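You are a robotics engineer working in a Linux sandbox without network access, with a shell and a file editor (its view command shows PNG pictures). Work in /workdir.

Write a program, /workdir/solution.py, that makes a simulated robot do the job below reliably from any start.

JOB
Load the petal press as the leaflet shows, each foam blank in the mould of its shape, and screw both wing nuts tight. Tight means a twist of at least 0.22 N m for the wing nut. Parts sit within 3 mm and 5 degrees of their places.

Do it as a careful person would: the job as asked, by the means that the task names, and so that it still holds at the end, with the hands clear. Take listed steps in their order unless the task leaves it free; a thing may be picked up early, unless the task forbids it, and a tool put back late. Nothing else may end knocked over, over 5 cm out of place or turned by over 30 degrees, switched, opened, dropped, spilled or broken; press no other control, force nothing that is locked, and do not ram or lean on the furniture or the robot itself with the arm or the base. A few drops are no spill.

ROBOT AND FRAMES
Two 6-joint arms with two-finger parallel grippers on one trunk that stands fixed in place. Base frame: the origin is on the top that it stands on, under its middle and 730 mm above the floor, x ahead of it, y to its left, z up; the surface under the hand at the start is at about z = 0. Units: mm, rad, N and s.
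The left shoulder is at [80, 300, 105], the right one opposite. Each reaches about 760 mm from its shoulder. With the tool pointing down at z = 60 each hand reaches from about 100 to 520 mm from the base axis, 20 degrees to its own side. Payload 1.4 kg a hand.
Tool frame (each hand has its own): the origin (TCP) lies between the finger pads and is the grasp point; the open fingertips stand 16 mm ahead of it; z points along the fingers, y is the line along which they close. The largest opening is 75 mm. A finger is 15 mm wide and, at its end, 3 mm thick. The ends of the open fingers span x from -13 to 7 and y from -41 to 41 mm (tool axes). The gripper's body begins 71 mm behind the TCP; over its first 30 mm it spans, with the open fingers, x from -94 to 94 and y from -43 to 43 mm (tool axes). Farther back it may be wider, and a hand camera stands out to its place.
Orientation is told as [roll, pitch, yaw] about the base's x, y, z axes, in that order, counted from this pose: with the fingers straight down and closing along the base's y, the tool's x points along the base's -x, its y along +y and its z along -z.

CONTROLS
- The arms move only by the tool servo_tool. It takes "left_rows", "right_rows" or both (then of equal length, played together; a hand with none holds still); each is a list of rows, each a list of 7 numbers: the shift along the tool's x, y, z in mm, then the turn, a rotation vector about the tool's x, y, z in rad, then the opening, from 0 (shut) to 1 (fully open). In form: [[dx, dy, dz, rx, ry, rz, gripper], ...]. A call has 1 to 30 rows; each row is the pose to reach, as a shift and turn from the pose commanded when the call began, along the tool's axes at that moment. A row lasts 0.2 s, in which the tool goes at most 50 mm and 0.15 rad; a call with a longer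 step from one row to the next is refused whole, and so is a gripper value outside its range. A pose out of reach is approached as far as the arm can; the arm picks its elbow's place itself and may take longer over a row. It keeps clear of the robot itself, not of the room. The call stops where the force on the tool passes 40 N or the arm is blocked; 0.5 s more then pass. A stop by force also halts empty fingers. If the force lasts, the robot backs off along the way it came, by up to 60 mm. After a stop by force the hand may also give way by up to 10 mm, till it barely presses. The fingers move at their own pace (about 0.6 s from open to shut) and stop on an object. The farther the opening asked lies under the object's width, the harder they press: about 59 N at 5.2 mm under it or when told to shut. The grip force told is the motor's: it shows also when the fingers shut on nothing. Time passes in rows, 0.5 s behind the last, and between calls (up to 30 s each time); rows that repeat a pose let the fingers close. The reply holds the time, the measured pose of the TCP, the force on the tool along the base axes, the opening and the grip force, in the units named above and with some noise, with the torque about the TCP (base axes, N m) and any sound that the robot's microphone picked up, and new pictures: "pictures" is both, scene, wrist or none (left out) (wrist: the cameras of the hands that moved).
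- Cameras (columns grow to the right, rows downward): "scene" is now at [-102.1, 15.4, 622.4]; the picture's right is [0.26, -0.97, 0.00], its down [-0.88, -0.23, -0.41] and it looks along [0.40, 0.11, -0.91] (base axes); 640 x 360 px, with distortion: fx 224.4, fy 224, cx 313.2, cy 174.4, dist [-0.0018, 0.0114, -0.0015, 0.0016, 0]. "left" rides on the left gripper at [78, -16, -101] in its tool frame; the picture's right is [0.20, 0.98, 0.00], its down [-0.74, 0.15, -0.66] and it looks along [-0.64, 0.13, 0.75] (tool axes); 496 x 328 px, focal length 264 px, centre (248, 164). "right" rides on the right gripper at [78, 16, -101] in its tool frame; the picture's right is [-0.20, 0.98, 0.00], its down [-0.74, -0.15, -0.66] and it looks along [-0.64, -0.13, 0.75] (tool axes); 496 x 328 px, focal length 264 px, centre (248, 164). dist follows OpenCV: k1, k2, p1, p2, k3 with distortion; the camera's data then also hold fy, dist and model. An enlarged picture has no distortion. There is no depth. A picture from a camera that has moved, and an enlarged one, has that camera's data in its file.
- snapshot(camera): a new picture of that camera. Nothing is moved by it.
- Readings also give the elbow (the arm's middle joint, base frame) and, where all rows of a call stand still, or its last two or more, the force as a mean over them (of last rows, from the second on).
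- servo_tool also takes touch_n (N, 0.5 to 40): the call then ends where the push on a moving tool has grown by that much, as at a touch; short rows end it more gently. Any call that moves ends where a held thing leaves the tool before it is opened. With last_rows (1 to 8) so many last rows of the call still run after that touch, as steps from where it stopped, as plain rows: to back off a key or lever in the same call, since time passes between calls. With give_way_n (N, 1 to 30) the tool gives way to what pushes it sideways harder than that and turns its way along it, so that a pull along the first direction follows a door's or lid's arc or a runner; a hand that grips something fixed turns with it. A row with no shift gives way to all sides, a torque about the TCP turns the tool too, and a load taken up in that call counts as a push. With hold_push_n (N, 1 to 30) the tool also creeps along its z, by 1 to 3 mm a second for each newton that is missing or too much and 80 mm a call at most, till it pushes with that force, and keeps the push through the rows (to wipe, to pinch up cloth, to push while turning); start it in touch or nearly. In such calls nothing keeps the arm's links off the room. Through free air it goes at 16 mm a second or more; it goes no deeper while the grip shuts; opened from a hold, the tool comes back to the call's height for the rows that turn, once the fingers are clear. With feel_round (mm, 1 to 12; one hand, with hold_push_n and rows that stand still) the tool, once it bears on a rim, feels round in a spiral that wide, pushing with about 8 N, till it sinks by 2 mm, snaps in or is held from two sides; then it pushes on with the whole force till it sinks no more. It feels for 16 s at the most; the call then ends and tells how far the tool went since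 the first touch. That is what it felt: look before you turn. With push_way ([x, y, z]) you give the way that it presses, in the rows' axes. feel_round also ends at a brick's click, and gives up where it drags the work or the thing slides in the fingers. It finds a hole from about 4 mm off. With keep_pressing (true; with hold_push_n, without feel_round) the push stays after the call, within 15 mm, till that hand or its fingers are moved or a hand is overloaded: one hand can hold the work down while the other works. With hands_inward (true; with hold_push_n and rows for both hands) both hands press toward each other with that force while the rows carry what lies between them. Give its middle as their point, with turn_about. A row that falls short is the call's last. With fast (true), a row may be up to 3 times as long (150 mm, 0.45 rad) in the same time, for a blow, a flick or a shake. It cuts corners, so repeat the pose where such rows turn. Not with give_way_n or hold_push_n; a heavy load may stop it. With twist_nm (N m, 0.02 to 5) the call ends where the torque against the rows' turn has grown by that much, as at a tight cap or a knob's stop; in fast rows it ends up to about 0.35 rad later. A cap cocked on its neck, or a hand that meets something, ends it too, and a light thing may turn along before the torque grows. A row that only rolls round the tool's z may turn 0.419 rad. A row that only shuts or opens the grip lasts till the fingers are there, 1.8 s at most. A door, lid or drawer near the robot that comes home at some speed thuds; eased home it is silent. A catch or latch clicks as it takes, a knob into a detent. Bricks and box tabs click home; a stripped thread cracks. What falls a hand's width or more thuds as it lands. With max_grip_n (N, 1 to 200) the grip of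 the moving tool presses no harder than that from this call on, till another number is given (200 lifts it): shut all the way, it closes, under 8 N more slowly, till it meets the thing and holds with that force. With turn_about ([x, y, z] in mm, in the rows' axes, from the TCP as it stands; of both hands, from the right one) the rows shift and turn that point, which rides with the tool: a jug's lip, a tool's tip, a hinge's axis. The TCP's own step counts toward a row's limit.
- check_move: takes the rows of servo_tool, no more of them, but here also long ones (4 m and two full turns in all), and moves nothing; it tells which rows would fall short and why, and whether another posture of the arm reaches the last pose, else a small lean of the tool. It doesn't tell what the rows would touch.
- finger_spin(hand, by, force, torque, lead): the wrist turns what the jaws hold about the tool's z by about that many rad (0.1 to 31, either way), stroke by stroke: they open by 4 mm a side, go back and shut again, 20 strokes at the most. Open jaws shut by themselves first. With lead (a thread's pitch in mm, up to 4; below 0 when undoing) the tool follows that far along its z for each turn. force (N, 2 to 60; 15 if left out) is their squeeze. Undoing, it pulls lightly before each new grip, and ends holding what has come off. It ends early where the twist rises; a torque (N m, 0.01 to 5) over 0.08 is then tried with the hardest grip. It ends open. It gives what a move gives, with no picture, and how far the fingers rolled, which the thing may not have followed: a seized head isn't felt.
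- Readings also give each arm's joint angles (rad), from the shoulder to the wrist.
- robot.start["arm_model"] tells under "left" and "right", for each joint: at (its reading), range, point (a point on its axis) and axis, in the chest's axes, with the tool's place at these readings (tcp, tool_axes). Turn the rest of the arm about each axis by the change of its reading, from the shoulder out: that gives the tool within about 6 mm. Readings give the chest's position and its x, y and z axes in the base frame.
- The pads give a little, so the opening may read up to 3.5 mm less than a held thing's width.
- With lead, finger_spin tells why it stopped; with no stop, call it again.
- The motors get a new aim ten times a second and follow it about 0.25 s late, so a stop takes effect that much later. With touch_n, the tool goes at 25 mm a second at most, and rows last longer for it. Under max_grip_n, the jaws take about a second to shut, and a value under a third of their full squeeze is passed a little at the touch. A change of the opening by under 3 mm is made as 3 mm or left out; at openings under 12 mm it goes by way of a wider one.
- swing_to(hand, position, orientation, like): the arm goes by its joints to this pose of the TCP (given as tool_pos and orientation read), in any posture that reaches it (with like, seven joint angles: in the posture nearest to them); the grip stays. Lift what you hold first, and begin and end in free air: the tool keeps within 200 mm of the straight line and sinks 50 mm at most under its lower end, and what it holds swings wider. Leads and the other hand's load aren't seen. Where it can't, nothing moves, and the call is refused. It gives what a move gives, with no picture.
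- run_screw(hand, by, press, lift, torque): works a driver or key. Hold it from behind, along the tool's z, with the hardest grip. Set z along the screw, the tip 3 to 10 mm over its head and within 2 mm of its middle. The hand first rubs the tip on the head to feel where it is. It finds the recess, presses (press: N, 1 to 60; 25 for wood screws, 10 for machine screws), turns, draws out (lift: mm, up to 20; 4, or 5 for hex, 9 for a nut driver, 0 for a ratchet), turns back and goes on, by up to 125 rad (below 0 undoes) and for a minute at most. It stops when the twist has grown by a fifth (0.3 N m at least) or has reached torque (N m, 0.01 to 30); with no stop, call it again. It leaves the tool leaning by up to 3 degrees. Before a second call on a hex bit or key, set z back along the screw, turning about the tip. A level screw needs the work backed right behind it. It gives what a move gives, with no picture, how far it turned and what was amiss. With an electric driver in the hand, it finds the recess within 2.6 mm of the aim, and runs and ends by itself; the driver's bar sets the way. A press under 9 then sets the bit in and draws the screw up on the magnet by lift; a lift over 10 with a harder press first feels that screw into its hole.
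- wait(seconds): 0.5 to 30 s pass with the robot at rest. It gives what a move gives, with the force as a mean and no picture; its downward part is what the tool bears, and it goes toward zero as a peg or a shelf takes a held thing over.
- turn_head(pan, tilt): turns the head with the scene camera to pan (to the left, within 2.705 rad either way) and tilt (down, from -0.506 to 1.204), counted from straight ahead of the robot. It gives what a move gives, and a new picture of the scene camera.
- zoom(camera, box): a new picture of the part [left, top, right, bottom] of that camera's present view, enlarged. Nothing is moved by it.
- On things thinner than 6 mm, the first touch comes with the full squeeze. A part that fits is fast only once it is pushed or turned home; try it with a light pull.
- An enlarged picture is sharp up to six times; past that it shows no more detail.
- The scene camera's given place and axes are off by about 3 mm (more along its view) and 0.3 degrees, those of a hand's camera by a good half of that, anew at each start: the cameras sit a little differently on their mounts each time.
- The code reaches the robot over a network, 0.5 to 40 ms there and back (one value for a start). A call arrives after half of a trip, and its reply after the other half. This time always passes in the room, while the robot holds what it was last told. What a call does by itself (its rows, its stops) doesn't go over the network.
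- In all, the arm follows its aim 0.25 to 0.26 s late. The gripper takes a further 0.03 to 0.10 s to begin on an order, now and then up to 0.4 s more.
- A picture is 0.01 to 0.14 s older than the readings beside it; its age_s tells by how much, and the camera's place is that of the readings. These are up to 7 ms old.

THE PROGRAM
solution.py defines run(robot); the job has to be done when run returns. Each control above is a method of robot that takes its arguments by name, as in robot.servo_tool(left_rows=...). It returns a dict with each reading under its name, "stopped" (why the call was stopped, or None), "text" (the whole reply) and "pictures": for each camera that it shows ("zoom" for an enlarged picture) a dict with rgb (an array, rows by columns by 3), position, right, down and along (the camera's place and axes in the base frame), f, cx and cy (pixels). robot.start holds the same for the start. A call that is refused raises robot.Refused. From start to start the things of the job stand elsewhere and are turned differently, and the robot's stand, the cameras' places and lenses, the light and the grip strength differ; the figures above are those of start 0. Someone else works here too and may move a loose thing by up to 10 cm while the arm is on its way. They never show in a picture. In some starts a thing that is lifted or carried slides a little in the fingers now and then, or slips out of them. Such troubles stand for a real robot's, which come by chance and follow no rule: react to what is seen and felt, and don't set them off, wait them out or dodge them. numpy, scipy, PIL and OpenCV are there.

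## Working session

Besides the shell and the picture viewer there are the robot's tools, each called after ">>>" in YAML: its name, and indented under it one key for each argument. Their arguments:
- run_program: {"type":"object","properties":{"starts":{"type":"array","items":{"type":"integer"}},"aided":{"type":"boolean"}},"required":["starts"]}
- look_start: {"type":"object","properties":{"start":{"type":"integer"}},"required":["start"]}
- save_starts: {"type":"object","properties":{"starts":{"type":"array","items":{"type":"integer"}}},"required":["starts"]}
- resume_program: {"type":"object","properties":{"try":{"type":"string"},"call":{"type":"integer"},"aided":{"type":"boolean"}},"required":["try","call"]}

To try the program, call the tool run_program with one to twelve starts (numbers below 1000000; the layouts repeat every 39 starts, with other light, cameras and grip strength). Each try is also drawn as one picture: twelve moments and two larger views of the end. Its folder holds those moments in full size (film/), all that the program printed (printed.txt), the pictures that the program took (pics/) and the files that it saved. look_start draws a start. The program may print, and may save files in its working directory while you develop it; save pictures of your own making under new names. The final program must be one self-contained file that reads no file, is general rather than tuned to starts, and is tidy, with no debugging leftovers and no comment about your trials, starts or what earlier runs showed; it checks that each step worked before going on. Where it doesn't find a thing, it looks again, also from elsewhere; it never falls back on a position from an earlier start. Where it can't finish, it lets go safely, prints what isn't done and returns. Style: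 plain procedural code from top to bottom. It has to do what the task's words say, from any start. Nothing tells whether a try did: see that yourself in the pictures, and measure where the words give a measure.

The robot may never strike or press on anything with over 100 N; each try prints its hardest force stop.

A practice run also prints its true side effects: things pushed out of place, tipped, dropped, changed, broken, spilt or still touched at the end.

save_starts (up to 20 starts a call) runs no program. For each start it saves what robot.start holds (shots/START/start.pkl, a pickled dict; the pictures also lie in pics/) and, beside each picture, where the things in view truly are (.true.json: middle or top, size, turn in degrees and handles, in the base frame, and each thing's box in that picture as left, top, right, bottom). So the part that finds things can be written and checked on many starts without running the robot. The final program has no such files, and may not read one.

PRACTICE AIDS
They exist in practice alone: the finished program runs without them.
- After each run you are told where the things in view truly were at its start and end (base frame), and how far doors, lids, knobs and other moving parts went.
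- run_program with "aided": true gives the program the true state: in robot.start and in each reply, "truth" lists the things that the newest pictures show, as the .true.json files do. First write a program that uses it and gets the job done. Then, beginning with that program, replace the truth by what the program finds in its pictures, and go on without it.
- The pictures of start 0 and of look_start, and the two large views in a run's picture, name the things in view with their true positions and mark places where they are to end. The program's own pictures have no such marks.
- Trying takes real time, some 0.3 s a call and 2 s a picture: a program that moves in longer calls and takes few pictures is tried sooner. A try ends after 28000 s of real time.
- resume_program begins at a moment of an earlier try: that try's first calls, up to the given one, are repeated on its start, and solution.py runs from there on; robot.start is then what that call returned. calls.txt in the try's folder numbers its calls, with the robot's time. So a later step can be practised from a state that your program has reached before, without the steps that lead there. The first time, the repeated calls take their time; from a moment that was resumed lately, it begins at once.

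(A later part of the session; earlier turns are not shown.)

```bash
cd /workdir && wc -l src/*.py && cat src/1_geometry.py src/2_models.py
```

```text
  159 src/1_geometry.py
  153 src/2_models.py
  158 src/3_filter.py
  213 src/4_vision.py
  289 src/5_motion.py
  226 src/6_survey.py
  381 src/7_handling.py
  285 src/8_job.py
   79 src/9_run.py
 1943 total
"""Loads the petal press in the leaflet's order and screws both wing nuts tight.

The head camera surveys the table, and the hand cameras measure each thing before it is taken and each
place before something is put there. Every picture is fitted with a wire model of the thing. One Kalman
filter turns these fits into the poses of the things and the errors of the arms and cameras.

Units: mm, rad, N. A pose is a 4 x 4 matrix. A thing's frame lies in the middle of its underside, with x
along its length and z up.
"""
from contextlib import suppress
from functools import lru_cache
from itertools import product
from types import SimpleNamespace

import cv2
import numpy as np
from scipy.linalg import block_diag
from scipy.sparse.csgraph import dijkstra
from scipy.spatial import ConvexHull
from scipy.spatial.transform import Rotation

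DEG = np.pi / 180
HANDS = ("left", "right")
S = SimpleNamespace()  # all that the program knows of the robot and the table


class Setback(Exception):
    """A step has gone wrong and has to be begun again."""


class Slip(Setback):
    """A thing has left the fingers."""


# ---------------------------------------------------------------- poses and solids

def pose(place=(0, 0, 0), turn=(0, 0, 0)):
    T = np.eye(4)
    T[:3, :3] = cv2.Rodrigues(np.asarray(turn, float))[0]
    T[:3, 3] = place
    return T


def frame(place, *axes):
    T = pose(place)
    T[:3, :3] = np.transpose(axes)
    return T


def shift(x=0, y=0, z=0):
    return pose((x, y, z))


def turn(x=0, y=0, z=0):
    return pose(turn=(x, y, z))


def inv(T):
    return frame(-T[:3, 3] @ T[:3, :3], *T[:3, :3])


def apply(T, points):
    return np.asarray(points, float) @ T[:3, :3].T + T[:3, 3]


def nudge(T, d):
    """T after a shift and turn d along its own axes."""
    return T @ pose(d[:3], d[3:])


def between(A, B):
    """The shift and turn along A's axes that lead from A to B."""
    D = inv(A) @ B
    return np.r_[D[:3, 3], Rotation.from_matrix(D[:3, :3]).as_rotvec()]


def heading(T):
    return np.arctan2(T[1, 0], T[0, 0])


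def norm(v):
    return np.linalg.norm(v, axis=-1)


def oval(a, b, power=1.0, corners=20):
    t = np.arange(corners) * 2 * np.pi / corners
    return np.c_[a * np.cos(t), b * np.sign(np.sin(t)) * np.abs(np.sin(t)) ** power]


def solid(corners, spacing=3.0):
    """A convex body: its planes, and points along its edges with the tangent and the two faces' normals."""
    corners = np.array(list(corners), float)
    hull = ConvexHull(corners)
    edges = []
    for face, (triangle, neighbours) in enumerate(zip(hull.simplices, hull.neighbors)):
        for k, other in enumerate(neighbours):
            n1, n2 = hull.equations[face, :3], hull.equations[other, :3]
            if other > face and n1 @ n2 < 0.9999:
                a, b = corners[np.delete(triangle, k)]
                count = max(1, round(norm(b - a) / spacing))
                edges += [[*(a + (b - a) * (i + 0.5) / count), *((b - a) / norm(b - a)), *n1, *n2]
                          for i in range(count)]
    return SimpleNamespace(planes=np.unique(hull.equations.round(6), axis=0), edges=np.array(edges), corners=corners,
                           low=corners.min(axis=0)[:, None], high=corners.max(axis=0)[:, None])


def box(xs, ys, zs, spacing=3.0):
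    return solid(product(xs, ys, zs), spacing)


def prism(outline, z0, z1, spacing=3.0):
    return solid([(x, y, z) for x, y in outline for z in (z0, z1)], spacing)


def rim(outline, z):
    """Edge points round a hole in a level face."""
    along = np.roll(outline, -1, axis=0) - outline
    tx, ty = (along / norm(along)[:, None]).T
    zero = np.zeros(len(outline))
    return np.c_[outline + along / 2, zero + z, tx, ty, zero, zero, zero, zero + 1, -ty, tx, zero]


def shape(solids, rims=()):
    edges = np.vstack([s.edges for s in solids] + list(rims))
    corners = np.vstack([s.corners for s in solids])
    points = np.vstack([corners, edges[:, :3]])
    return SimpleNamespace(solids=solids, edges=edges, corners=corners, points=points, radius=norm(corners).max(),
                           probes=points[np.unique(np.round(points / 4), axis=0, return_index=True)[1]])


def outside(body, points):
    """How far each point lies outside a shape, at the least."""
    return np.min([(points @ s.planes[:, :3].T + s.planes[:, 3]).max(axis=1) for s in body.solids], axis=0)


def gap(a, A, b, B):
    """The distance between shape a at pose A and shape b at pose B, 30 mm at the most."""
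    D, least = inv(A) @ B, 30.0
    for body, points in ((a, apply(D, b.probes)), (b, apply(inv(D), a.probes))):
        columns = np.ascontiguousarray(points.T)
        for part in body.solids:
            near = columns[:, np.maximum(part.low - columns, columns - part.high).max(axis=0) < least]
            least = (part.planes[:, :3] @ near + part.planes[:, 3:]).max(axis=0).min(initial=least)
    return least


def hidden(body, eye, points, margin):
    """Which points the shape, grown by margin, hides from the eye (all in the shape's frame)."""
    result = np.zeros(len(points), bool)
    for s in body.solids:
        a = s.planes[:, :3] @ eye + s.planes[:, 3] - margin
        b = points @ s.planes[:, :3].T + s.planes[:, 3] - margin
        t = a / np.where(a == b, 1e-9, a - b)
        enter = np.where((a > 0) & (b <= 0), t, 0).max(axis=1, initial=0)
        leave = np.where((a <= 0) & (b > 0), t, 1).min(axis=1, initial=1)
        result |= ~((a > 0) & (b > 0)).any(axis=1) & (enter < leave)
    return result


# ---------------------------------------------------------------- the kit

LAYERS = (("blue", "leaf"), ("orange", "lily"), ("teal", "tulip"))  # the leaflet's moulds and blanks, bottom up
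BLANKS = {"leaf": (44.5, 17.0, 2.0), "lily": (40.5, 19.5, 1.37), "tulip": (32.5, 21.0, 0.95)}
STUD_X, STUD_R, STUD_TOP = 70.0, 4.0, 118.0
BASE_H, PLATE_H, BAR_H, BLANK_H, WASHER_H = 14.0, 12.0, 14.0, 3.0, 2.0
BOARD_H, PEDESTAL_H, HOLLOW = 6.0, 14.0, 3.5
HUB_R, HUB_H, PITCH = 8.25, 11.65, 1.25
THREAD_TOP, NUT_SEAT = 109.3, 102.0  # a nut slides on freely down to the first and is screwed down to the second
WING = ((8, 3.2), (13.8, 4.7), (19.6, 12.8), (18.7, 19.2), (17.5, 20.7), (15.7, 21.4), (12.3, 21.1), (10.9, 20.2), (6.8, 11.2))
TIGHT = 0.22
FLAT = ("blank", "washer")


def plate_shape(width, height, rims=()):
    holes = [rim(oval(4.9, 4.9) + (x, 0), height) for x in (-STUD_X, STUD_X)]
    return shape([box((-85, 85), (-width / 2, width / 2), (0, height))], holes + list(rims))


@lru_cache(maxsize=None)
def blank_shape(name, width):
    a, _, power = BLANKS[name]
    return shape([prism(oval(a, width / 2, power), 0, BLANK_H)])


def kit_shapes():
    studs = [prism(oval(STUD_R, STUD_R, corners=16) + (x, 0), BASE_H, STUD_TOP) for x in (-STUD_X, STUD_X)]
    wings = [solid([(x, side * r, z) for r, z in WING for x in (-1.65, 1.65)], 1.5) for side in (-1, 1)]
    shapes = {"base": shape([box((-100, 100), (-50, 50), (0, BASE_H))] + studs), "bar": plate_shape(48, BAR_H)}
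    for colour, blank in LAYERS:
        a, b, power = BLANKS[blank]
        shapes[colour + " mould"] = plate_shape(56, PLATE_H, [rim(oval(a + 1, b + 1, power), PLATE_H)])
        shapes[colour + " cover"] = plate_shape(56, PLATE_H)
        shapes[blank] = blank_shape(blank, 2 * b)
    for k in "12":
        shapes["washer " + k] = shape([prism(oval(12, 12, corners=36), 0, WASHER_H)], [rim(oval(4.7, 4.7), WASHER_H)])
        shapes["nut " + k] = shape([prism(oval(HUB_R, HUB_R, corners=32), 0, HUB_H, 1.5)] + wings)
    return shapes


SHAPES = kit_shapes()


def grip_width(name):
    return 2 * SHAPES[name].points[:, 1].max()


def on_ends(grasp):
    """Whether a tool pose in a thing's frame closes along its z, as on the hub of a nut that lies on its side."""
    return abs(grasp[2, 1]) > 0.7


def open_width(name, grasp=np.eye(4)):
    return 46 if on_ends(grasp) else round(min(grip_width(name) + 14, FULL_OPENING))


def kind_of(name):
    return "blank" if name in BLANKS else name.split()[0] if name.startswith(("base", "washer", "nut")) else "plate"


# ---------------------------------------------------------------- the robot

# Joints, the same way round for both arms: base yaw, shoulder, elbow and wrist pitch, wrist yaw, roll.
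ARM_FOOT = {"left": np.array([60.0, 300.0, 0.0]), "right": np.array([60.0, -300.0, 0.0])}
SHOULDER_OUT, SHOULDER_UP, UPPER_ARM, WRIST_LINK = 20.1, 104.9, 264.0, 74.0
FOREARM, FOREARM_BEND = np.hypot(245.0, 60.0), np.arctan2(60.0, 245.0)
WRIST_IN_TOOL = np.array([-44.0, 0.0, -166.3])
JOINT_LOW = np.array([-2.55, -1.536, 0.035, -1.536, -1.536, -2.059])
JOINT_HIGH = np.array([2.55, 2.059, 3.054, 1.536, 1.536, 2.059])
FULL_OPENING, FINGERTIP = 75.0, 16.0
FINGER = ((13.4, -5.3, -0.3, 2.5), (-13.15, -30.0, 0.8, 7.2), (-56.0, -61.5, 2.5, 25.1))  # z, rear x, inner, outer y
MOUNT = {hand: shift(77.6, 16.1 * side, -101.2) @ turn(z=0.204 * side) @ turn(y=-0.7163) @ turn(z=np.pi / 2)
         for hand, side in zip(HANDS, (-1, 1))}  # the hand cameras in the tool frames
HAND_BODY = shape([box((-94, 8), (-48, 48), (-101, -64), 8)])
DOWN = turn(y=np.pi)  # the tool pointing straight down


@lru_cache(maxsize=None)
def finger_shape(opening, spacing=3.0):
    levels = [[(x, opening / 2 + y, z) for x in (rear, 6.5) for y in (inner, outer)] for z, rear, inner, outer in FINGER]
    fingers = shape([solid(np.array(a + b) * (1, side, 1), spacing) for a, b in zip(levels, levels[1:]) for side in (-1, 1)])
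    fingers.edges = fingers.edges[(np.abs(fingers.edges[:, 5]) > 0.1) | (fingers.edges[:, 2] > 0)]  # not the seams
    return fingers


@lru_cache(maxsize=None)
def hand_shape(hand, opening):
    """Fingers, body, wrist motor and camera, for keeping clear of things."""
    y = MOUNT[hand][1, 3]
    parts = [box((-94, 8), (-58, 58), (-101, -56), 8), box((-80, -8), (-36, 36), (-205, -101), 12),
             box((58, 96), (y - 19, y + 19), (-122, -82), 8), box((0, 70), (y - 14, y + 14), (-135, -100), 12)]
    return shape(finger_shape(opening, 5.0).solids + parts)


def other_hand(hand):
    return HANDS[hand == "left"]


def nearer_hand(T):
    return min(HANDS, key=lambda hand: norm(T[:3, 3] - ARM_FOOT[hand]))


def arm_points(hand, q):
    """Shoulder, elbow, wrist pitch joint and wrist centre."""
    out, up = np.array([np.cos(q[0]), np.sin(q[0]), 0]), np.array([0, 0, 1.0])
    points = [ARM_FOOT[hand] + SHOULDER_OUT * out + SHOULDER_UP * up]
    for length, angle in ((UPPER_ARM, q[1]), (FOREARM, q[1] + q[2] - FOREARM_BEND), (WRIST_LINK, q[1] + q[2] + q[3])):
        points.append(points[-1] + length * (np.sin(angle) * out + np.cos(angle) * up))
    return np.array(points)


def arm_shape(hand, q):
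    """The arm's pillar and links in the base frame."""
    joints = np.vstack([ARM_FOOT[hand], arm_points(hand, q)])
    ball = np.array([c for c in product((-1, 0, 1), repeat=3) if any(c)])
    ball = ball / norm(ball)[:, None]
    return shape([solid(np.vstack([a + r * ball, b + r * ball]), 40)
                  for a, b, r in zip(joints, joints[1:], (55, 55, 50, 50))])


def forward(hand, q):
    T = turn(z=q[0]) @ turn(y=q[1] + q[2] + q[3]) @ turn(x=-q[4]) @ turn(z=q[5])
    T[:3, 3] = arm_points(hand, q)[-1] - T[:3, :3] @ WRIST_IN_TOOL
    return T


def backward(hand, T):
    """The joint angles for a tool pose; the arm is stretched out where the pose is too far away."""
    wrist = apply(T, WRIST_IN_TOOL) - ARM_FOOT[hand]
    yaw = np.arctan2(wrist[1], wrist[0])
    M = turn(z=-yaw) @ T
    pitch = np.arctan2(M[0, 2], M[2, 2]) % (2 * np.pi)
    out = np.hypot(*wrist[:2]) - SHOULDER_OUT - WRIST_LINK * np.sin(pitch)
    up = wrist[2] - SHOULDER_UP - WRIST_LINK * np.cos(pitch)
    bend = np.arccos(np.clip((out ** 2 + up ** 2 - UPPER_ARM ** 2 - FOREARM ** 2) / (2 * UPPER_ARM * FOREARM), -1, 1))
    shoulder = np.arctan2(out, up) - np.arctan2(FOREARM * np.sin(bend), UPPER_ARM + FOREARM * np.cos(bend))
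    elbow = bend + FOREARM_BEND
    return np.array([yaw, shoulder, elbow, pitch - shoulder - elbow, np.arcsin(np.clip(M[1, 2], -1, 1)),
                     np.arctan2(M[1, 0], M[1, 1])])


def joint_room(q):
    """How far the joints are from their limits, and the arm from being stretched out or over its own foot."""
    out = (arm_points("left", np.r_[0, q[1:]])[-1] - ARM_FOOT["left"])[0]
    return min((q - JOINT_LOW).min(), (JOINT_HIGH - q).min(), q[2] - FOREARM_BEND - 0.35, (out - 50) / 300)


def read_pose(reply, hand):
    T = pose(reply[hand + "_tool_pos"])
    T[:3, :3] = Rotation.from_euler("xyz", reply[hand + "_orientation"]).as_matrix() @ DOWN[:3, :3]
    return T
```

```bash
cd /workdir && cat src/5_motion.py
```

```text
# ---------------------------------------------------------------- moving the arms

FRICTION = np.array([0.42, 1.15, 1.15, 0.92, 0.62, 0.6]) * DEG  # how far each joint trails its aim, to begin with
JOINT_SCATTER = np.array([0.18, 0.3, 0.3, 0.12, 0.08, 0.1]) * DEG  # how far a small step of each may miss
ROW_MM, ROW_RAD = 47.0, 0.14


def start_arms():
    S.arms, S.pedestals, S.mishaps = {}, {}, []
    S.fixtures = [(MAST, pose())] + [(PILLAR, pose(foot)) for foot in ARM_FOOT.values()]
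    for hand in HANDS:
        T = read_pose(S.robot.start, hand)
        S.arms[hand] = SimpleNamespace(q=backward(hand, T), aim=backward(hand, T), grip=1.0, opening=FULL_OPENING,
                                       lag={-1: -FRICTION, 1: FRICTION.copy()}, boost=np.full(6, 0.25 * DEG),
                                       slack=np.zeros(6), holding=0.0)


def take_reply(reply):
    S.reply = reply
    for hand in HANDS:
        note_joints(hand, backward(hand, read_pose(reply, hand)))
        S.arms[hand].opening = float(np.clip(reply[hand + "_width"], 0, FULL_OPENING))
    return reply


def check_load(hand, stopped):
    """A thing that has left the fingers is forgotten, to be looked for anew."""
    name = carried(hand)
    if name and (S.arms[hand].opening < 0.6 * S.arms[hand].holding or "left the" in (stopped or "")):
        print("! slip", name, tool_pose(hand)[:3, 3])  #D
        del S.things[name]
        set_grip(hand, open_width(name), 3, max_grip_n=200)
        raise Slip(f"the {name} has slipped out of the fingers")


def rows_needed(hand, a, b, speed=1.0):
    poses = [forward(hand, a + (b - a) * s) for s in np.linspace(0, 1, 5)]
    steps = np.array([between(A, B) for A, B in zip(poses, poses[1:])])
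    return max(1, int(np.ceil(4 * max(norm(steps[:, :3]).max() / ROW_MM, norm(steps[:, 3:]).max() / ROW_RAD) / speed)))


def joint_line(hand, a, b, speed=1.0):
    count = rows_needed(hand, a, b, speed)
    return [a + (b - a) * (k + 1) / count for k in range(count)]


def regain_aim(hand):
    """The robot's aim isn't read and is lost at a stop; aiming at the present pose makes it known."""
    S.arms[hand].aim = S.arms[hand].q
    try:
        take_reply(S.robot.swing_to(hand=hand, position=[float(v) for v in S.reply[hand + "_tool_pos"]],
                                    orientation=[float(v) for v in S.reply[hand + "_orientation"]]))
    except S.robot.Refused:
        pass


def send(hand, aims, **options):
    """Plays these joint aims, one to a row where the steps allow it. False if the call was stopped."""
    arm, aims = S.arms[hand], list(np.clip(aims, JOINT_LOW + 0.002, JOINT_HIGH - 0.002))
    while aims:
        rows = [row for a, b in zip([arm.aim] + aims, aims) for row in joint_line(hand, a, b)]
        rows, aims, origin = rows[:20], rows[20:], forward(hand, arm.aim)
        steps = [[*between(origin, forward(hand, row)).tolist(), arm.grip] for row in rows]
        reply = take_reply(S.robot.servo_tool(**{hand + "_rows": steps}, **options))
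        arm.aim = rows[-1]
        if "out of reach" in reply["text"]:
            print("   SHORT", reply["text"].split("\n")[0][:200], arm.q / DEG)  #D
            S.mishaps.append((hand, tool_pose(hand)))
        if reply["stopped"] or "out of reach" in reply["text"]:
            print("   STOPPED", reply["stopped"])  #D
            regain_aim(hand)
        check_load(hand, reply["stopped"])
        if "left the" in (reply["stopped"] or ""):  # with nothing held, something has only brushed past the fingers
            aims = rows[min(norm(np.array(rows) - arm.q).argmin() + 1, len(rows) - 1):] + aims
        elif reply["stopped"]:
            return False
    return True


def drive(hand, path, hold=2, learn=True, **options):
    """Takes the joints along a path of readings. Each aim leads by what friction will hold the joint back."""
    arm = S.arms[hand]
    q, way, run_up, aims = arm.q, np.zeros(6), np.zeros(6), []
    for goal in path:
        change = np.where(np.abs(goal - q) > 0.06 * DEG, goal - q, 0)
        run_up = np.where(change * way < 0, 0, run_up) + np.abs(change)
        way, q = np.where(change != 0, np.sign(change), way), q + change
        aims.append(q + np.select([way < 0, way > 0], [arm.lag[-1], arm.lag[1]], (arm.lag[-1] + arm.lag[1]) / 2))
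    if not send(hand, aims + aims[-1:] * hold, **options):
        return False
    if learn and hold >= 2:
        free = (aims[-1] > JOINT_LOW) & (aims[-1] < JOINT_HIGH) & (run_up > 0.5 * DEG)
        miss = np.clip(q - arm.q, -0.6 * DEG, 0.6 * DEG) * free
        for side in (-1, 1):
            lag = arm.lag[side] + miss * np.where(way == side, 0.7, -0.2)
            arm.lag[side] = np.clip(lag, side * FRICTION - 0.9 * DEG, side * FRICTION + 0.9 * DEG)
    return True


def set_grip(hand, opening, rows=2, **options):
    S.arms[hand].grip = float(np.clip(opening / FULL_OPENING, 0, 1))
    return send(hand, [S.arms[hand].aim] * rows, **options)


def pulse(hand, change):
    """Shifts joints by fractions of a degree: a short push beyond their friction, then an aim at rest."""
    arm = S.arms[hand]
    start, way = arm.q, np.sign(change)
    middle = start + (arm.lag[-1] + arm.lag[1]) / 2
    push = np.abs(change) / 0.6 + (arm.lag[1] - arm.lag[-1]) / 2 + arm.boost
    done = send(hand, [middle + way * push] + [middle + change] * 2)
    arm.boost = np.clip(arm.boost + 0.6 * way * (start + change - arm.q), -0.3 * DEG, 1.2 * DEG)
    return done


def align(hand, goal, point, tolerance, tries=14):
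    """Brings the tool to its goal within a tolerance at a point that it carries, along the base's axes.
    Each try moves only the joints that promise the least error. Gives what is left, in tolerances."""
    arm = S.arms[hand]

    def error(q):
        T = tool_at(hand, q)
        turned = Rotation.from_matrix(T[:3, :3] @ goal[:3, :3].T).as_rotvec()
        return np.r_[apply(T, point) - apply(goal, point), turned] / tolerance

    for attempt in range(tries):
        e = error(arm.q)
        if norm(e) < 1:
            break
        if attempt == 7:
            regain_aim(hand)
        J = np.transpose([(error(arm.q + 1e-5 * d) - e) / 1e-5 for d in np.eye(6)])
        options = []
        for chosen in list(product((0, 1), repeat=6))[1:]:
            change = -np.linalg.lstsq(J * chosen, e, rcond=None)[0] * chosen
            scatter = np.minimum(JOINT_SCATTER + 0.2 * np.abs(change), 0.35 * DEG) * chosen
            beyond = np.maximum(1.5 * DEG - joint_room(arm.q + change), 0) / DEG
            options.append((norm(e + J @ change) ** 2 + 0.5 * (norm(J.T) ** 2) @ scatter ** 2 + 20 * beyond, change))
        change = min(options, key=lambda option: option[0])[1]
        if norm(e + J @ change) > max(norm(e) - 0.07, 0.5) and joint_room(arm.q) > DEG:
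            break
        before = arm.q  #D
        if not (pulse(hand, change) if np.abs(change).max() < 0.7 * DEG else drive(hand, [arm.q + change])):
            break
        print("     try", fmt(e * tolerance), change / DEG, (arm.q - before) / DEG)  #D
    print("   align", attempt, fmt(error(arm.q) * tolerance))  #D
    return norm(error(arm.q))


def straight(hand, goal, step=12.0, **options):
    """Moves the tool along a straight line, step mm to a row."""
    start = tool_pose(hand)
    d = between(start, goal)
    count = max(1, int(np.ceil(max(norm(d[:3]) / step, norm(d[3:]) / 0.1))))
    path = [joints_for(hand, nudge(start, d * (k + 1) / count)) for k in range(count)]
    return drive(hand, [np.clip(q, JOINT_LOW, JOINT_HIGH) for q in path], **options)


def sink(hand, depth):
    """Lowers the tool by the shoulder alone, so that the other joints keep their places."""
    q = S.arms[hand].q
    rate = (forward(hand, q + (0, 1e-4, 0, 0, 0, 0)) - forward(hand, q))[2, 3] / 1e-4
    return drive(hand, [q - np.array([0, depth / rate, 0, 0, 0, 0]) * k / 3 for k in (1, 2, 3)], learn=False)


def sinking_drift(hand, point, depth):
    """How far a point of the tool moves sideways while the shoulder lowers it."""
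    here, there = (apply(forward(hand, S.arms[hand].q + (0, d, 0, 0, 0, 0)), point) for d in (0, 1e-4))
    return (there - here) * (1, 1, 0) * depth / (here - there)[2]


# ---------------------------------------------------------------- keeping clear

PARKED = np.array([0, -0.65, 1.5, 0.1, 0, 0])  # leaning back, out of the head camera's view
MAST_FOOT = shape([prism(oval(58, 58, corners=8), 0, 25, 15)])
MAST = shape([prism(oval(42, 42, corners=8), 0, 600, 30)] + MAST_FOOT.solids)
WRIST = shape([prism(oval(42, 42, corners=8), -42, 42, 30)])
PILLAR = shape([prism(oval(66, 66, corners=12), 0, 200, 20), box((-36, 34), (-100, 100), (0, 8), 15)])
LEAFLET = shape([solid([(x, y, z) for x, z in ((15, 0), (280, 0), (280, 275), (210, 275)) for y in (-225, 225)], 15)])


def placed(body, T):
    points = apply(T, body.corners)
    return SimpleNamespace(body=body, T=T, low=points.min(axis=0), high=points.max(axis=0))


def limbs(hand, q, opening):
    """A hand and its arm at these joint readings: their shapes, each with its pose."""
    return [(hand_shape(hand, round(opening)), tool_at(hand, q)), (arm_shape(hand, q), pose())]


def obstacles(hand=None, ignored=None):
    """What there is to keep clear of. For a hand, that takes in the other one if it is holding something out."""
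    found = [(SHAPES[name], thing_pose(name)) for name, thing in S.things.items() if name != ignored and thing.holder not in HANDS]
    found += [pedestal for name, pedestal in S.pedestals.items() if name != ignored]
    other = other_hand(hand)
    if hand and carried(other):
        found += limbs(other, S.arms[other].q, S.arms[other].opening)
        found += [(SHAPES[name], thing_pose(name)) for name in {carried(other)} - {ignored}]
    return [placed(*item) for item in found + S.fixtures]


def room(body, T, world):
    """The distance of a shape from the nearest obstacle, 30 mm at the most."""
    it = placed(body, T)
    return min([30.0] + [gap(body, T, o.body, o.T) for o in world if np.maximum(o.low - it.high, it.low - o.high).max() < 30])


def carried(hand):
    return next((name for name, thing in S.things.items() if thing.holder == hand), None)


def clearance(hand, q, world):
    """The distance of the hand, its wrist and its load from the obstacles and the table."""
    T, name = tool_at(hand, q), carried(hand)
    bodies = [(hand_shape(hand, round(S.arms[hand].opening)), T)] + ([(SHAPES[name], T @ held_pose(name))] if name else [])
    bodies += [(WRIST, pose(point)) for point in arm_points(hand, q)[2:]]
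    return min(min(room(body, B, world), apply(B, body.corners)[:, 2].min() - 6) for body, B in bodies)


def leaning_joints(hand, T, most=90):
    """The joints for a tool pose, with the tool leaning outward as far as is needed to reach it."""
    outward = np.arctan2(*(T[:3, 3] - ARM_FOOT[hand])[1::-1])
    for lean in np.arange(0, most + 1, 4) * DEG:
        q = joints_for(hand, pose(T[:3, 3], lean * np.array([np.sin(outward), -np.cos(outward), 0])) @ frame((0, 0, 0), *T[:3, :3].T))
        if joint_room(q) > 2 * DEG:
            return q
    return None


def park(hand):
    if np.abs(S.arms[hand].q - PARKED).max() > 0.1:
        travel(hand, PARKED, hold=1)


def waypoints(hand, q, world):
    """Postures by which to leave or reach this one: above it, behind it and at random round it."""
    T, random = tool_at(hand, q), np.random.default_rng(0)
    poses = [shift(z=rise) @ T for rise in (25, 60, 110, 170, 230, 300)] + [T @ shift(z=-back) for back in (40, 90)]
    poses += [pose(step) @ T @ turn(*lean) for step, lean in zip(random.normal((0, 0, 90), 55, (14, 3)), random.normal(0, 0.2, (14, 3)))]
    found = [leaning_joints(hand, each) for each in poses if each[2, 3] < 420]
    return [each for each in found if each is not None and clearance(hand, each, world) > 4]


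def route(hand, goal):
    """The rows of the shortest way to these joint readings that keeps clear of everything, or as clear as can be."""
    world, stops = obstacles(hand), [S.arms[hand].q, goal]
    ends = [(forward(hand, q)[:3, 3], clearance(hand, q, world)) for q in stops]

    def check(a, b):
        """The least clearance on a leg, and its price for what it lacks; near the ends less is asked."""
        line, k, least, lack = joint_line(hand, a, b, 0.1), 0, 30, 0
        while k < len(line) and lack < 100:
            have, place = clearance(hand, line[k], world), forward(hand, line[k])[:3, 3]
            wanted = min(28, *(clear + 0.2 * norm(place - end) for end, clear in ends)) - 3
            least, lack = min(least, have), max(lack, wanted - have + 10 * max(min(wanted, 5) - have, 0))
            k += max(1, int(have / 6))
        return least, 0.2 * lack

    checked = dict.fromkeys([(0, 1), (1, 0)], check(*stops))
    if checked[0, 1][1] > 0:
        stops += waypoints(hand, stops[0], world) + waypoints(hand, goal, world) + [HOME - (0, 0.4, 0, 0.5, 0, 0)]
    cost = 0.2 + norm((np.array(stops)[:, None] - stops) * (1.5, 1.5, 1.5, 1, 1, 0.7))
    cost[0, 1] = cost[1, 0] = cost[0, 1] + checked[0, 1][1]
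    while True:
        following, legs = dijkstra(cost, indices=1, return_predecessors=True)[1], []
        while not legs or legs[-1][1] != 1:
            here = legs[-1][1] if legs else 0
            legs.append((here, following[here]))
        fresh = [leg for leg in legs if leg not in checked]
        if not fresh:
            break
        for a, b in fresh:
            checked[a, b] = checked[b, a] = check(stops[a], stops[b])
            cost[a, b] = cost[b, a] = cost[a, b] + checked[a, b][1]
        if len(checked) > 1000:
            cost += [[0 if (a, b) in checked else 1000 for a in range(len(cost))] for b in range(len(cost))]
    print(f"   travel {hand} legs={len(legs)} checks={len(checked) // 2} margin={-max(checked[leg][1] for leg in legs) / 0.2:.0f} least {min(checked[leg][0] for leg in legs):.0f} ends {ends[0][1]:.0f} {ends[1][1]:.0f}")  #D
    return [q for a, b in legs for q in joint_line(hand, stops[a], stops[b], np.interp(checked[a, b][0], (8, 24), (0.35, 0.9))) + [stops[b]]]


def travel(hand, goal, hold=2):
    if goal is not PARKED and not carried(other_hand(hand)):
        park(other_hand(hand))
    regain_aim(hand)
    if not drive(hand, route(hand, goal)[:-1], hold):
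        raise Setback(f"the {hand} arm was stopped on its way")
```

```bash
cd /workdir && cat src/7_handling.py
```

```text
# ---------------------------------------------------------------- looking with the hands

def close_up(hand, name):
    """An enlarged picture of a small thing from a hand's camera; None for a larger thing."""
    if kind_of(name) in ("nut", "washer"):
        return zoom(hand, apply(thing_pose(name), 2.2 * SHAPES[name].points - (0, 0, 15)))
    return None


def look(hand, *names):
    """Takes a picture with a hand's camera and fits these things in it. True if the first one is there."""
    view = close_up(hand, names[0]) or snapshot(hand)
    return [observe(view, name) for name in names][0]


def viewpoints(hand, target, distance):
    """The postures in which a hand's camera has the target in front of it, clear of the fingers."""
    world, found = obstacles(hand), []
    outward = np.arctan2(*(target - ARM_FOOT[hand])[1::-1])
    ahead = apply(MOUNT[hand], np.array([0, -0.22, 0.975]) * distance)
    for roll, lean, side in product((0, -40, 40, -80, 80), (0, -30, -15, 15, 30, 45), (0, -20, 20)):
        T = pose(target, (0, 0, outward)) @ turn(y=-lean * DEG) @ turn(x=side * DEG) @ turn(z=roll * DEG) @ DOWN @ pose(-ahead)
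        q = joints_for(hand, T)
        steep = (target - apply(T, MOUNT[hand][:3, 3]))[2] < -0.6 * distance
        if steep and joint_room(q) > 4 * DEG and clearance(hand, q, world) > 28:
            found.append(q)
    return found


def calibrate(name, hand, count=4):
    """Learns an arm's errors by looking at a thing from postures that differ as much as they can."""
    centre = apply(thing_pose(name), SHAPES[name].points.mean(axis=0) * 0.6)
    postures = [q for distance in (230, 290) for q in viewpoints(hand, centre, distance)]
    used, seen = [], 0
    while postures and seen < count and len(used) < 2 * count:
        if used:
            postures.sort(key=lambda q: min(norm((q - u) * (2, 2, 2, 1, 2, 1)) for u in used))
        else:
            postures.sort(key=lambda q: abs(q[5]) + abs(q[4]) + abs(q[1:4].sum() - 2.8), reverse=True)
        used.append(postures.pop())
        travel(hand, used[-1], hold=3)
        view = snapshot(hand)
        if len(used) <= 2:
            observe(view, "fingers")
        seen += bool(observe(view, name, 0.62))
    if not seen:
        del S.things[name]
        raise Setback(f"the {hand} hand doesn't see the {name}")


# ---------------------------------------------------------------- choosing grasps

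def tool_on(along, depth, lean):
    """The tool with its fingertips at (along, 0, depth), its camera toward +x and leaning down by so many degrees."""
    return shift(along, 0, depth + 6 * abs(np.sin(lean * DEG))) @ turn(y=lean * DEG) @ turn(x=np.pi) @ shift(z=-FINGERTIP)


@lru_cache(maxsize=None)
def grasps(kind):
    """The tool's poses on a thing, each with its cost. They close across its y, or on the ends of a nut's hub."""
    if kind == "plate":
        return [(tool_on(x, 1.5, lean), abs(x - 40) / 25 + abs(lean) / 15)
                for x, lean in product(range(-70, 71, 10), (0, 12, -12, 24, -24, 35))]
    if kind == "nut":
        by_wings = [(shift(z=15.5) @ turn(y=lean * DEG) @ turn(x=np.pi) @ shift(z=7.5 - FINGERTIP), abs(lean) / 20)
                    for lean in (0, 12, -12, 24, -24, 35, -35)]
        by_hub = [(shift(z=6.5) @ turn(z=side * lean * DEG) @ turn(y=(tilt - 90) * DEG) @ turn(z=side * np.pi / 2)
                   @ shift(z=0.5 - FINGERTIP), max((lean - 8) / 10, (8 - lean) / 6) + abs(tilt) / 4)
                  for lean, tilt, side in product((8, -2, 20, 32, -12), (0, 10, -10), (1, -1))]
        return by_wings + by_hub
    return [(tool_on(0, -3 - 6 * abs(np.sin(lean * DEG)) * (kind == "washer"), lean), abs(lean) / 10)
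            for lean in (0, 8, -8, 12, 16, -16, 19, 22, -22, 28, 35, -35)]


def holds(hand, name, grasp):
    """Whether the fingers have stopped at the width that this grasp should give."""
    if on_ends(grasp):
        return abs(S.arms[hand].opening - HUB_H) < 2.2
    least = {"plate": 0.85, "blank": 0.6, "washer": 0.85, "nut": 0.94}[kind_of(name)]
    return least * grip_width(name) < S.arms[hand].opening < grip_width(name) + 4


def same_poses(name, T):
    """The poses in which a thing looks as it does at T."""
    count = 12 if kind_of(name) == "washer" else 2
    return [T @ turn(z=2 * np.pi * k / count) for k in range(count)]


def strain(hand, poses, opening, world, leeway=0.0):
    """How poorly the tool fits at these poses: 0 with room to spare, infinite if not at all."""
    spare, clear, body = np.inf, np.inf, hand_shape(hand, opening)
    for T in poses:
        spare = min(spare, joint_room(joints_for(hand, T)) / DEG + leeway)
        clear = min(clear, (apply(T, body.corners)[:, 2] + np.where(body.corners[:, 2] > -50, 12, -BOARD_H)).min() + leeway)
        if spare < 1.5 or clear < 3:
            return np.inf
    clear = min(clear, *(room(body, T, world) + leeway for T in poses))
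    mishaps = sum(each == hand and norm(between(poses[0], T) * (1, 1, 1, 100, 100, 100)) < 14 for each, T in S.mishaps)
    return np.inf if clear < 2.5 else 10 * np.exp(-(spare - 1.5) / 2.5) + 10 * np.exp(-(clear - 2.5) / 2.5) + 2 * mishaps


def easiest(hand, name, T, grasp, rises, world, leeway=0.0):
    """The least strain of a grasp on a thing at T and at these heights above, and the same pose that gives it."""
    lifts = [shift(z=max(rise, 4 * (kind_of(name) in FLAT))) for rise in rises]  # fingertips may stand on what bears it
    return min(((strain(hand, [lift @ same @ grasp for lift in lifts], open_width(name, grasp), world, leeway), same)
                for same in same_poses(name, T)), key=lambda option: option[0])


def present_way(name):
    """The way in which a thing is held, at the cost of the grasp that is most like it."""
    grasp = inv(held_pose(name))
    cost = min(grasps(kind_of(name)), key=lambda option: norm(between(grasp, option[0]) * (1, 1, 1, 60, 60, 60)))[1]
    return SimpleNamespace(hand=S.things[name].holder, grasp=grasp, cost=cost)


def ways_at(name, poses, rises, only=None):
    """The hands and grasps that can hold a thing at one of these poses, cheapest first."""
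    found, world = [], obstacles(ignored=name)
    options = [(only.hand, (only.grasp, only.cost))] if only else product(HANDS, grasps(kind_of(name)))
    for hand, (grasp, cost) in options:
        effort, same = min((easiest(hand, name, T, grasp, rises, world, 1.5 * bool(only)) for T in poses), key=lambda option: option[0])
        found.append(SimpleNamespace(hand=hand, grasp=grasp, pose=same, cost=cost + effort))
    return sorted([way for way in found if np.isfinite(way.cost)], key=lambda way: way.cost)


def best_way(name, T, ways, world):
    """Of these ways, the cheapest one that can also hold the thing at T: its whole cost, the way and the same pose."""
    best = (np.inf, None, None)
    for way in ways:
        if way.cost < best[0]:
            effort, same = easiest(way.hand, name, T, way.grasp, (0, 20), world)
            best = min(best, (way.cost + effort, way, same), key=lambda option: option[0])
    return best


def free_places(name, world):
    """Poses at which a thing can be laid down between the arms, each with its price, cheapest first."""
    spread_out = SHAPES[name].points[::3] * (1.1, 1.25, 0)
    found, random = [], np.random.default_rng(0)
    for x, y, yaw in random.uniform((80, -220, 0), (340, 260, 2 * np.pi), (900, 3)):
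        T = pose((x, y, 0), (0, 0, yaw))
        heights = at_points(S.ground, apply(T, spread_out)[None])
        if np.isnan(heights).mean() > 0.15:
            continue
        uneven = np.nanmax(heights) - np.nanmin(heights) > 1
        T = shift(z=np.nanmax(heights)) @ T
        clear = room(SHAPES[name], T, world)
        if clear > 10 and (kind_of(name) == "plate" or not uneven):
            found.append((T, 3 * uneven + 10 * np.isnan(heights).mean() + (30 - clear) / 8))
    return sorted(found, key=lambda place: place[1])


def best_relay(name, takes, ways, world):
    """Where one of the takes can lay a thing down so that one of the ways can take it up:
    the whole cost, that take and the pose."""
    best, takes = (np.inf, None, None), [way for way in takes if not on_ends(way.grasp)]
    for count, (T, price) in enumerate(free_places(name, world) if takes else ()):
        if best[0] < takes[0].cost + ways[0].cost + 1.5 + count / 15:
            break
        onward = best_way(name, T, ways[:30], world)[0]
        if price + onward + takes[0].cost < best[0]:
            cost, way, same = best_way(name, T, takes[:30], world)
            best = min(best, (price + onward + cost, way, same), key=lambda option: option[0])
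    return best


def best_meeting(name, giver, ways, world):
    """The pose in the air at which the other hand can best take a thing over: the cost, its grasp and that pose."""
    taker, best, random = other_hand(giver.hand), (np.inf, None, None), np.random.default_rng(0)
    for way in sorted(ways, key=lambda each: each.cost + 10 * (each.hand != taker))[:4]:
        for x, y, z, yaw, lean in random.uniform((220, -120, 170, -np.pi, -1.3), (400, 120, 280, np.pi, 1.3), (500, 5)):
            tool = pose((x, y, z), (0, 0, yaw)) @ turn(y=lean) @ DOWN
            for T in same_poses(name, tool @ inv(way.grasp)):
                held = T @ giver.grasp
                cost = way.cost + abs(lean) + z / 100 + strain(giver.hand, [held, held @ shift(z=-50)], open_width(name), world)
                if cost < best[0]:
                    around = world + [placed(*part) for part in limbs(giver.hand, joints_for(giver.hand, held), 20)]
                    cost += strain(taker, [shift(z=rise) @ tool for rise in (0, 24, 60)], open_width(name), around)
                    best = min(best, (cost, way.grasp, T), key=lambda option: option[0])
    return best


# ---------------------------------------------------------------- taking and putting

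GRIP_FORCE = {"plate": 200, "blank": 4, "washer": 15, "nut": 30}


def turn_anchor(name, D):
    """Renames a thing's axes by a turn D that leaves its shape the same."""
    F = np.eye(len(S.x))
    F[np.ix_(S.slot[name], S.slot[name])] = block_diag(D[:3, :3].T, D[:3, :3].T)
    S.things[name].anchor = S.things[name].anchor @ D
    S.x, S.P = F @ S.x, F @ S.P @ F.T


def approach(hand, T, height, *asides):
    """Goes above a tool pose, or as near to that as the arm gets, shifted by one of the asides to have it in view."""
    world = obstacles(hand)
    for rise, aside in product((height, 0.6 * height, 0.3 * height), (*asides, (0, 0, 0))):
        q = leaning_joints(hand, shift(z=rise) @ T @ pose(aside), 25)
        if q is not None and clearance(hand, q, world) > 6:
            return travel(hand, q)
    return travel(hand, np.clip(joints_for(hand, shift(z=0.5 * height) @ T), JOINT_LOW, JOINT_HIGH))


def rise(hand, height, step=15):
    q = leaning_joints(hand, shift(z=height) @ tool_pose(hand), 20)
    straight(hand, shift(z=height) @ tool_pose(hand) if q is None else tool_at(hand, q), step)


def sight(hand, name):
    """Measures a thing where it lies. If it isn't there, it is forgotten, unless this picture shows where it is."""
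    if observe(close_up(hand, name) or snapshot(hand), name, 0.45 if kind_of(name) == "nut" else 0.55) is False and not carried(other_hand(hand)):
        del S.things[name]
        recognise(table_map([snapshot(hand)]), hand, name)
        raise Setback(f"the {name} isn't where it was")


def look_at_load(hand, name):
    """Measures how a thing sits in the fingers, where it may have slid."""
    slid = spread(3, 2, 3, 15, 15, 15) if kind_of(name) == "nut" else spread(8, 1, 4, 2, 12, 4)
    for doubt in (spread(0.4, 0.1, 0.4, 0.3, 0.7, 0.3), slid):
        loosen(name, doubt)
        if look(hand, name):
            return True
    return False


def on_pedestal(name):
    return name in S.pedestals and norm(between(S.pedestals[name][1], thing_pose(name))[:3]) < 10


def take(hand, name, grasp):
    """Measures a thing where it lies or where the other hand holds it out, grips it and gets it free."""
    arm, giver, T = S.arms[hand], S.things[name].holder, thing_pose(name)
    turn_anchor(name, inv(T) @ easiest(hand, name, T, grasp, (0, 20), obstacles(hand, name))[1])
    arm.grip = open_width(name, grasp) / FULL_OPENING
    approach(hand, thing_pose(name) @ grasp, 70, (25, 0, 0))
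    sight(hand, name)
    if np.isinf(easiest(hand, name, thing_pose(name), grasp, (0,), obstacles(hand, name), 1.5)[0]):
        raise Setback(f"the {name} needs another grasp")
    for height, step in ((24, 25), (3, 9)):
        straight(hand, shift(z=height) @ thing_pose(name) @ grasp, step)
        sight(hand, name)
    fallen = kind_of(name) in FLAT and not on_pedestal(name)
    for lift in (2.3,) if fallen else (0, 2.5):  # fingertips that rub on what bears the thing hold the arm back
        if align(hand, shift(z=lift) @ thing_pose(name) @ grasp, (0, 0, FINGERTIP), spread(1.3, 1.3, 1.2, 2, 2, 2), 5) < 1.7:
            break
    if name in BLANKS:  # the light grip that foam needs would stall where the fingertips rub
        set_grip(hand, 0.87 * grip_width(name))
    set_grip(hand, 0, 3, max_grip_n=GRIP_FORCE[kind_of(name)])
    print(f"   gripped {name}: {arm.opening:.1f} of {grip_width(name):.1f}, {S.reply[hand + '_gripper_force']} N")  #D
    if not holds(hand, name, grasp):
        S.mishaps.append((hand, tool_pose(hand)))
        set_grip(hand, open_width(name, grasp), 3, max_grip_n=200)
        rise(hand, 40)
        loosen(name, spread(5, 5, 2, 3, 3, 8))
        raise Setback(f"the fingers have missed the {name}")
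    attach(name, hand)
    arm.holding = arm.opening
    loosen(name, spread(1.5, 3, 1.5, 2, 2, 3))
    if kind_of(name) == "nut":
        loosen(name, spread(0, 0, 0, 7, 3, 3))
    else:
        insist(lambda x: (held_pose(name, x) @ grasp)[1, [3, 0, 2]], (0.4, DEG, 1.5 * DEG), name)
    if giver in HANDS:
        set_grip(giver, S.arms[giver].opening + 16, 3, max_grip_n=200)
        straight(giver, tool_pose(giver) @ shift(z=-50), 10)
        park(giver)
    else:
        rise(hand, 25, 8)
    look_at_load(hand, name)
    print("   held", fmt(between(inv(grasp), held_pose(name))))  #D


def hand_over(name, ways):
    """Holds a thing out to the other hand, which takes it in one of these ways."""
    giver = present_way(name)
    cost, grasp, T = best_meeting(name, giver, ways, obstacles(ignored=name))
    print("   meeting", cost, T is not None and (T[:3, 3], T[:3, 2], fmt(between(turn(x=np.pi), grasp))))  #D
    if np.isinf(cost):
        raise Setback(f"the {name} can't be handed over")
    travel(giver.hand, joints_for(giver.hand, T @ giver.grasp))
    look_at_load(giver.hand, name)
    take(other_hand(giver.hand), name, grasp)


def release(hand, name, holder=None):
    """Opens the fingers; the thing may shift as it comes to rest."""
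    attach(name, holder)
    set_grip(hand, open_width(name), 3, max_grip_n=200)
    loosen(name, spread(2, 2, 2, 4, 2, 3))


def put_down(hand, name, T):
    approach(hand, T @ inv(held_pose(name)), 35)
    look_at_load(hand, name)
    straight(hand, shift(z=4) @ T @ inv(held_pose(name)), 10)
    straight(hand, shift(z=-2) @ T @ inv(held_pose(name)), 3, learn=False)
    release(hand, name)
    rise(hand, 45)
    sight(hand, name)


def set_aside(hand):
    """Lays down what a hand is holding, at the first free place that it can reach."""
    name = carried(hand)
    if name:
        world, way = obstacles(ignored=name), present_way(name)
        lying = shift(z=HUB_R) @ frame((0, 0, 0), *(DOWN @ held_pose(name))[:3, :3].T)
        places = (best_way(name, T @ lying if on_ends(way.grasp) else T, [way], world) for T, _ in free_places(name, world))
        place = next((same for cost, _, same in places if np.isfinite(cost)), None)
        if place is not None:
            put_down(hand, name, place)


def hook_poses(hand, name):
    """The poses in which the shut fingers stand behind a thing's nearer end, and have drawn it toward the arm."""
    T, points, world = thing_pose(name), SHAPES[name].points, obstacles(hand, name)
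    end = min(apply(T, np.outer((-0.6, 0.6), (points[:, 0].max(), 0, 0))), key=lambda p: norm(p - ARM_FOOT[hand]))
    line = pose(ARM_FOOT[hand], (0, 0, np.arctan2(*(end - ARM_FOOT[hand])[1::-1])))
    out, aside, up = apply(inv(line) @ T, points).T
    behind = (out > out[np.abs(aside) < 10].max() - 15) & (np.abs(aside) < 10)
    tip = line @ shift(out[behind].max() + 14, 0, 0.65 * up[behind].min() + 0.35 * up[behind].max() - 1.5)
    options = []
    for lean, roll in product(range(10, 46, 5), (90, -90)):
        hooked = tip @ turn(y=-lean * DEG) @ DOWN @ turn(z=roll * DEG) @ shift(z=-FINGERTIP)
        poses = [shift(z=20) @ hooked, hooked, pose(-55 * line[:3, 0]) @ hooked]
        options.append((strain(hand, poses[:2], 0, world) + strain(hand, poses[2:], 0, []) + lean / 10, poses))
    cost, poses = min(options, key=lambda option: option[0])
    if np.isinf(cost):
        raise Setback(f"the {name} is out of reach")
    return poses


def draw_nearer(name):
    hand = nearer_hand(thing_pose(name))
    S.arms[hand].grip = 0.0
    approach(hand, hook_poses(hand, name)[0], 15)
    sight(hand, name)
    for T in hook_poses(hand, name):
        straight(hand, T, 7, learn=False)
    rise(hand, 35)
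    if not find(name):
        raise Setback(f"the {name} isn't to be found")


def fetch(name, seats, rises):
    """Takes a thing up so that it can be held at one of the seats, if need be after laying it down elsewhere or
    handing it over. Gives the hand and that seat."""
    ways = ways_at(name, seats, rises)
    for _ in range(8 if ways else 0):
        world, held = obstacles(ignored=name), S.things[name].holder in HANDS
        if held:
            takes = [present_way(name)]
            way = next(iter(ways_at(name, seats, rises, takes[0])), None)
            cost = way.cost if way else np.inf
        else:
            cost, way, _ = best_way(name, thing_pose(name), ways, world)
            takes = ways_at(name, [thing_pose(name)], (0, 20))
        detour, first, place = best_relay(name, takes if cost > 9 + ways[0].cost else [], ways, world)
        print(f"   plan {name}: {len(ways)} ways from {ways[0].cost:.1f}, direct {cost:.1f}, relay {detour:.1f}")  #D
        if not takes:
            draw_nearer(name)
        elif not held:
            if np.isinf(min(cost, detour)):
                way = min(takes, key=lambda each: each.cost + 6 * (each.hand == ways[0].hand))
            elif detour + 5 < cost:
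                way = first
            print("   way", way.hand, fmt(between(turn(x=np.pi), way.grasp)))  #D
            take(way.hand, name, way.grasp)
        elif np.isinf(min(cost, detour)):
            hand_over(name, ways)
        elif detour + 5 < cost:
            print("   relay", place[:3, 3], heading(place) / DEG)  #D
            put_down(first.hand, name, place)
        else:
            return way.hand, way.pose
    raise Setback(f"the {name} is out of reach")
```

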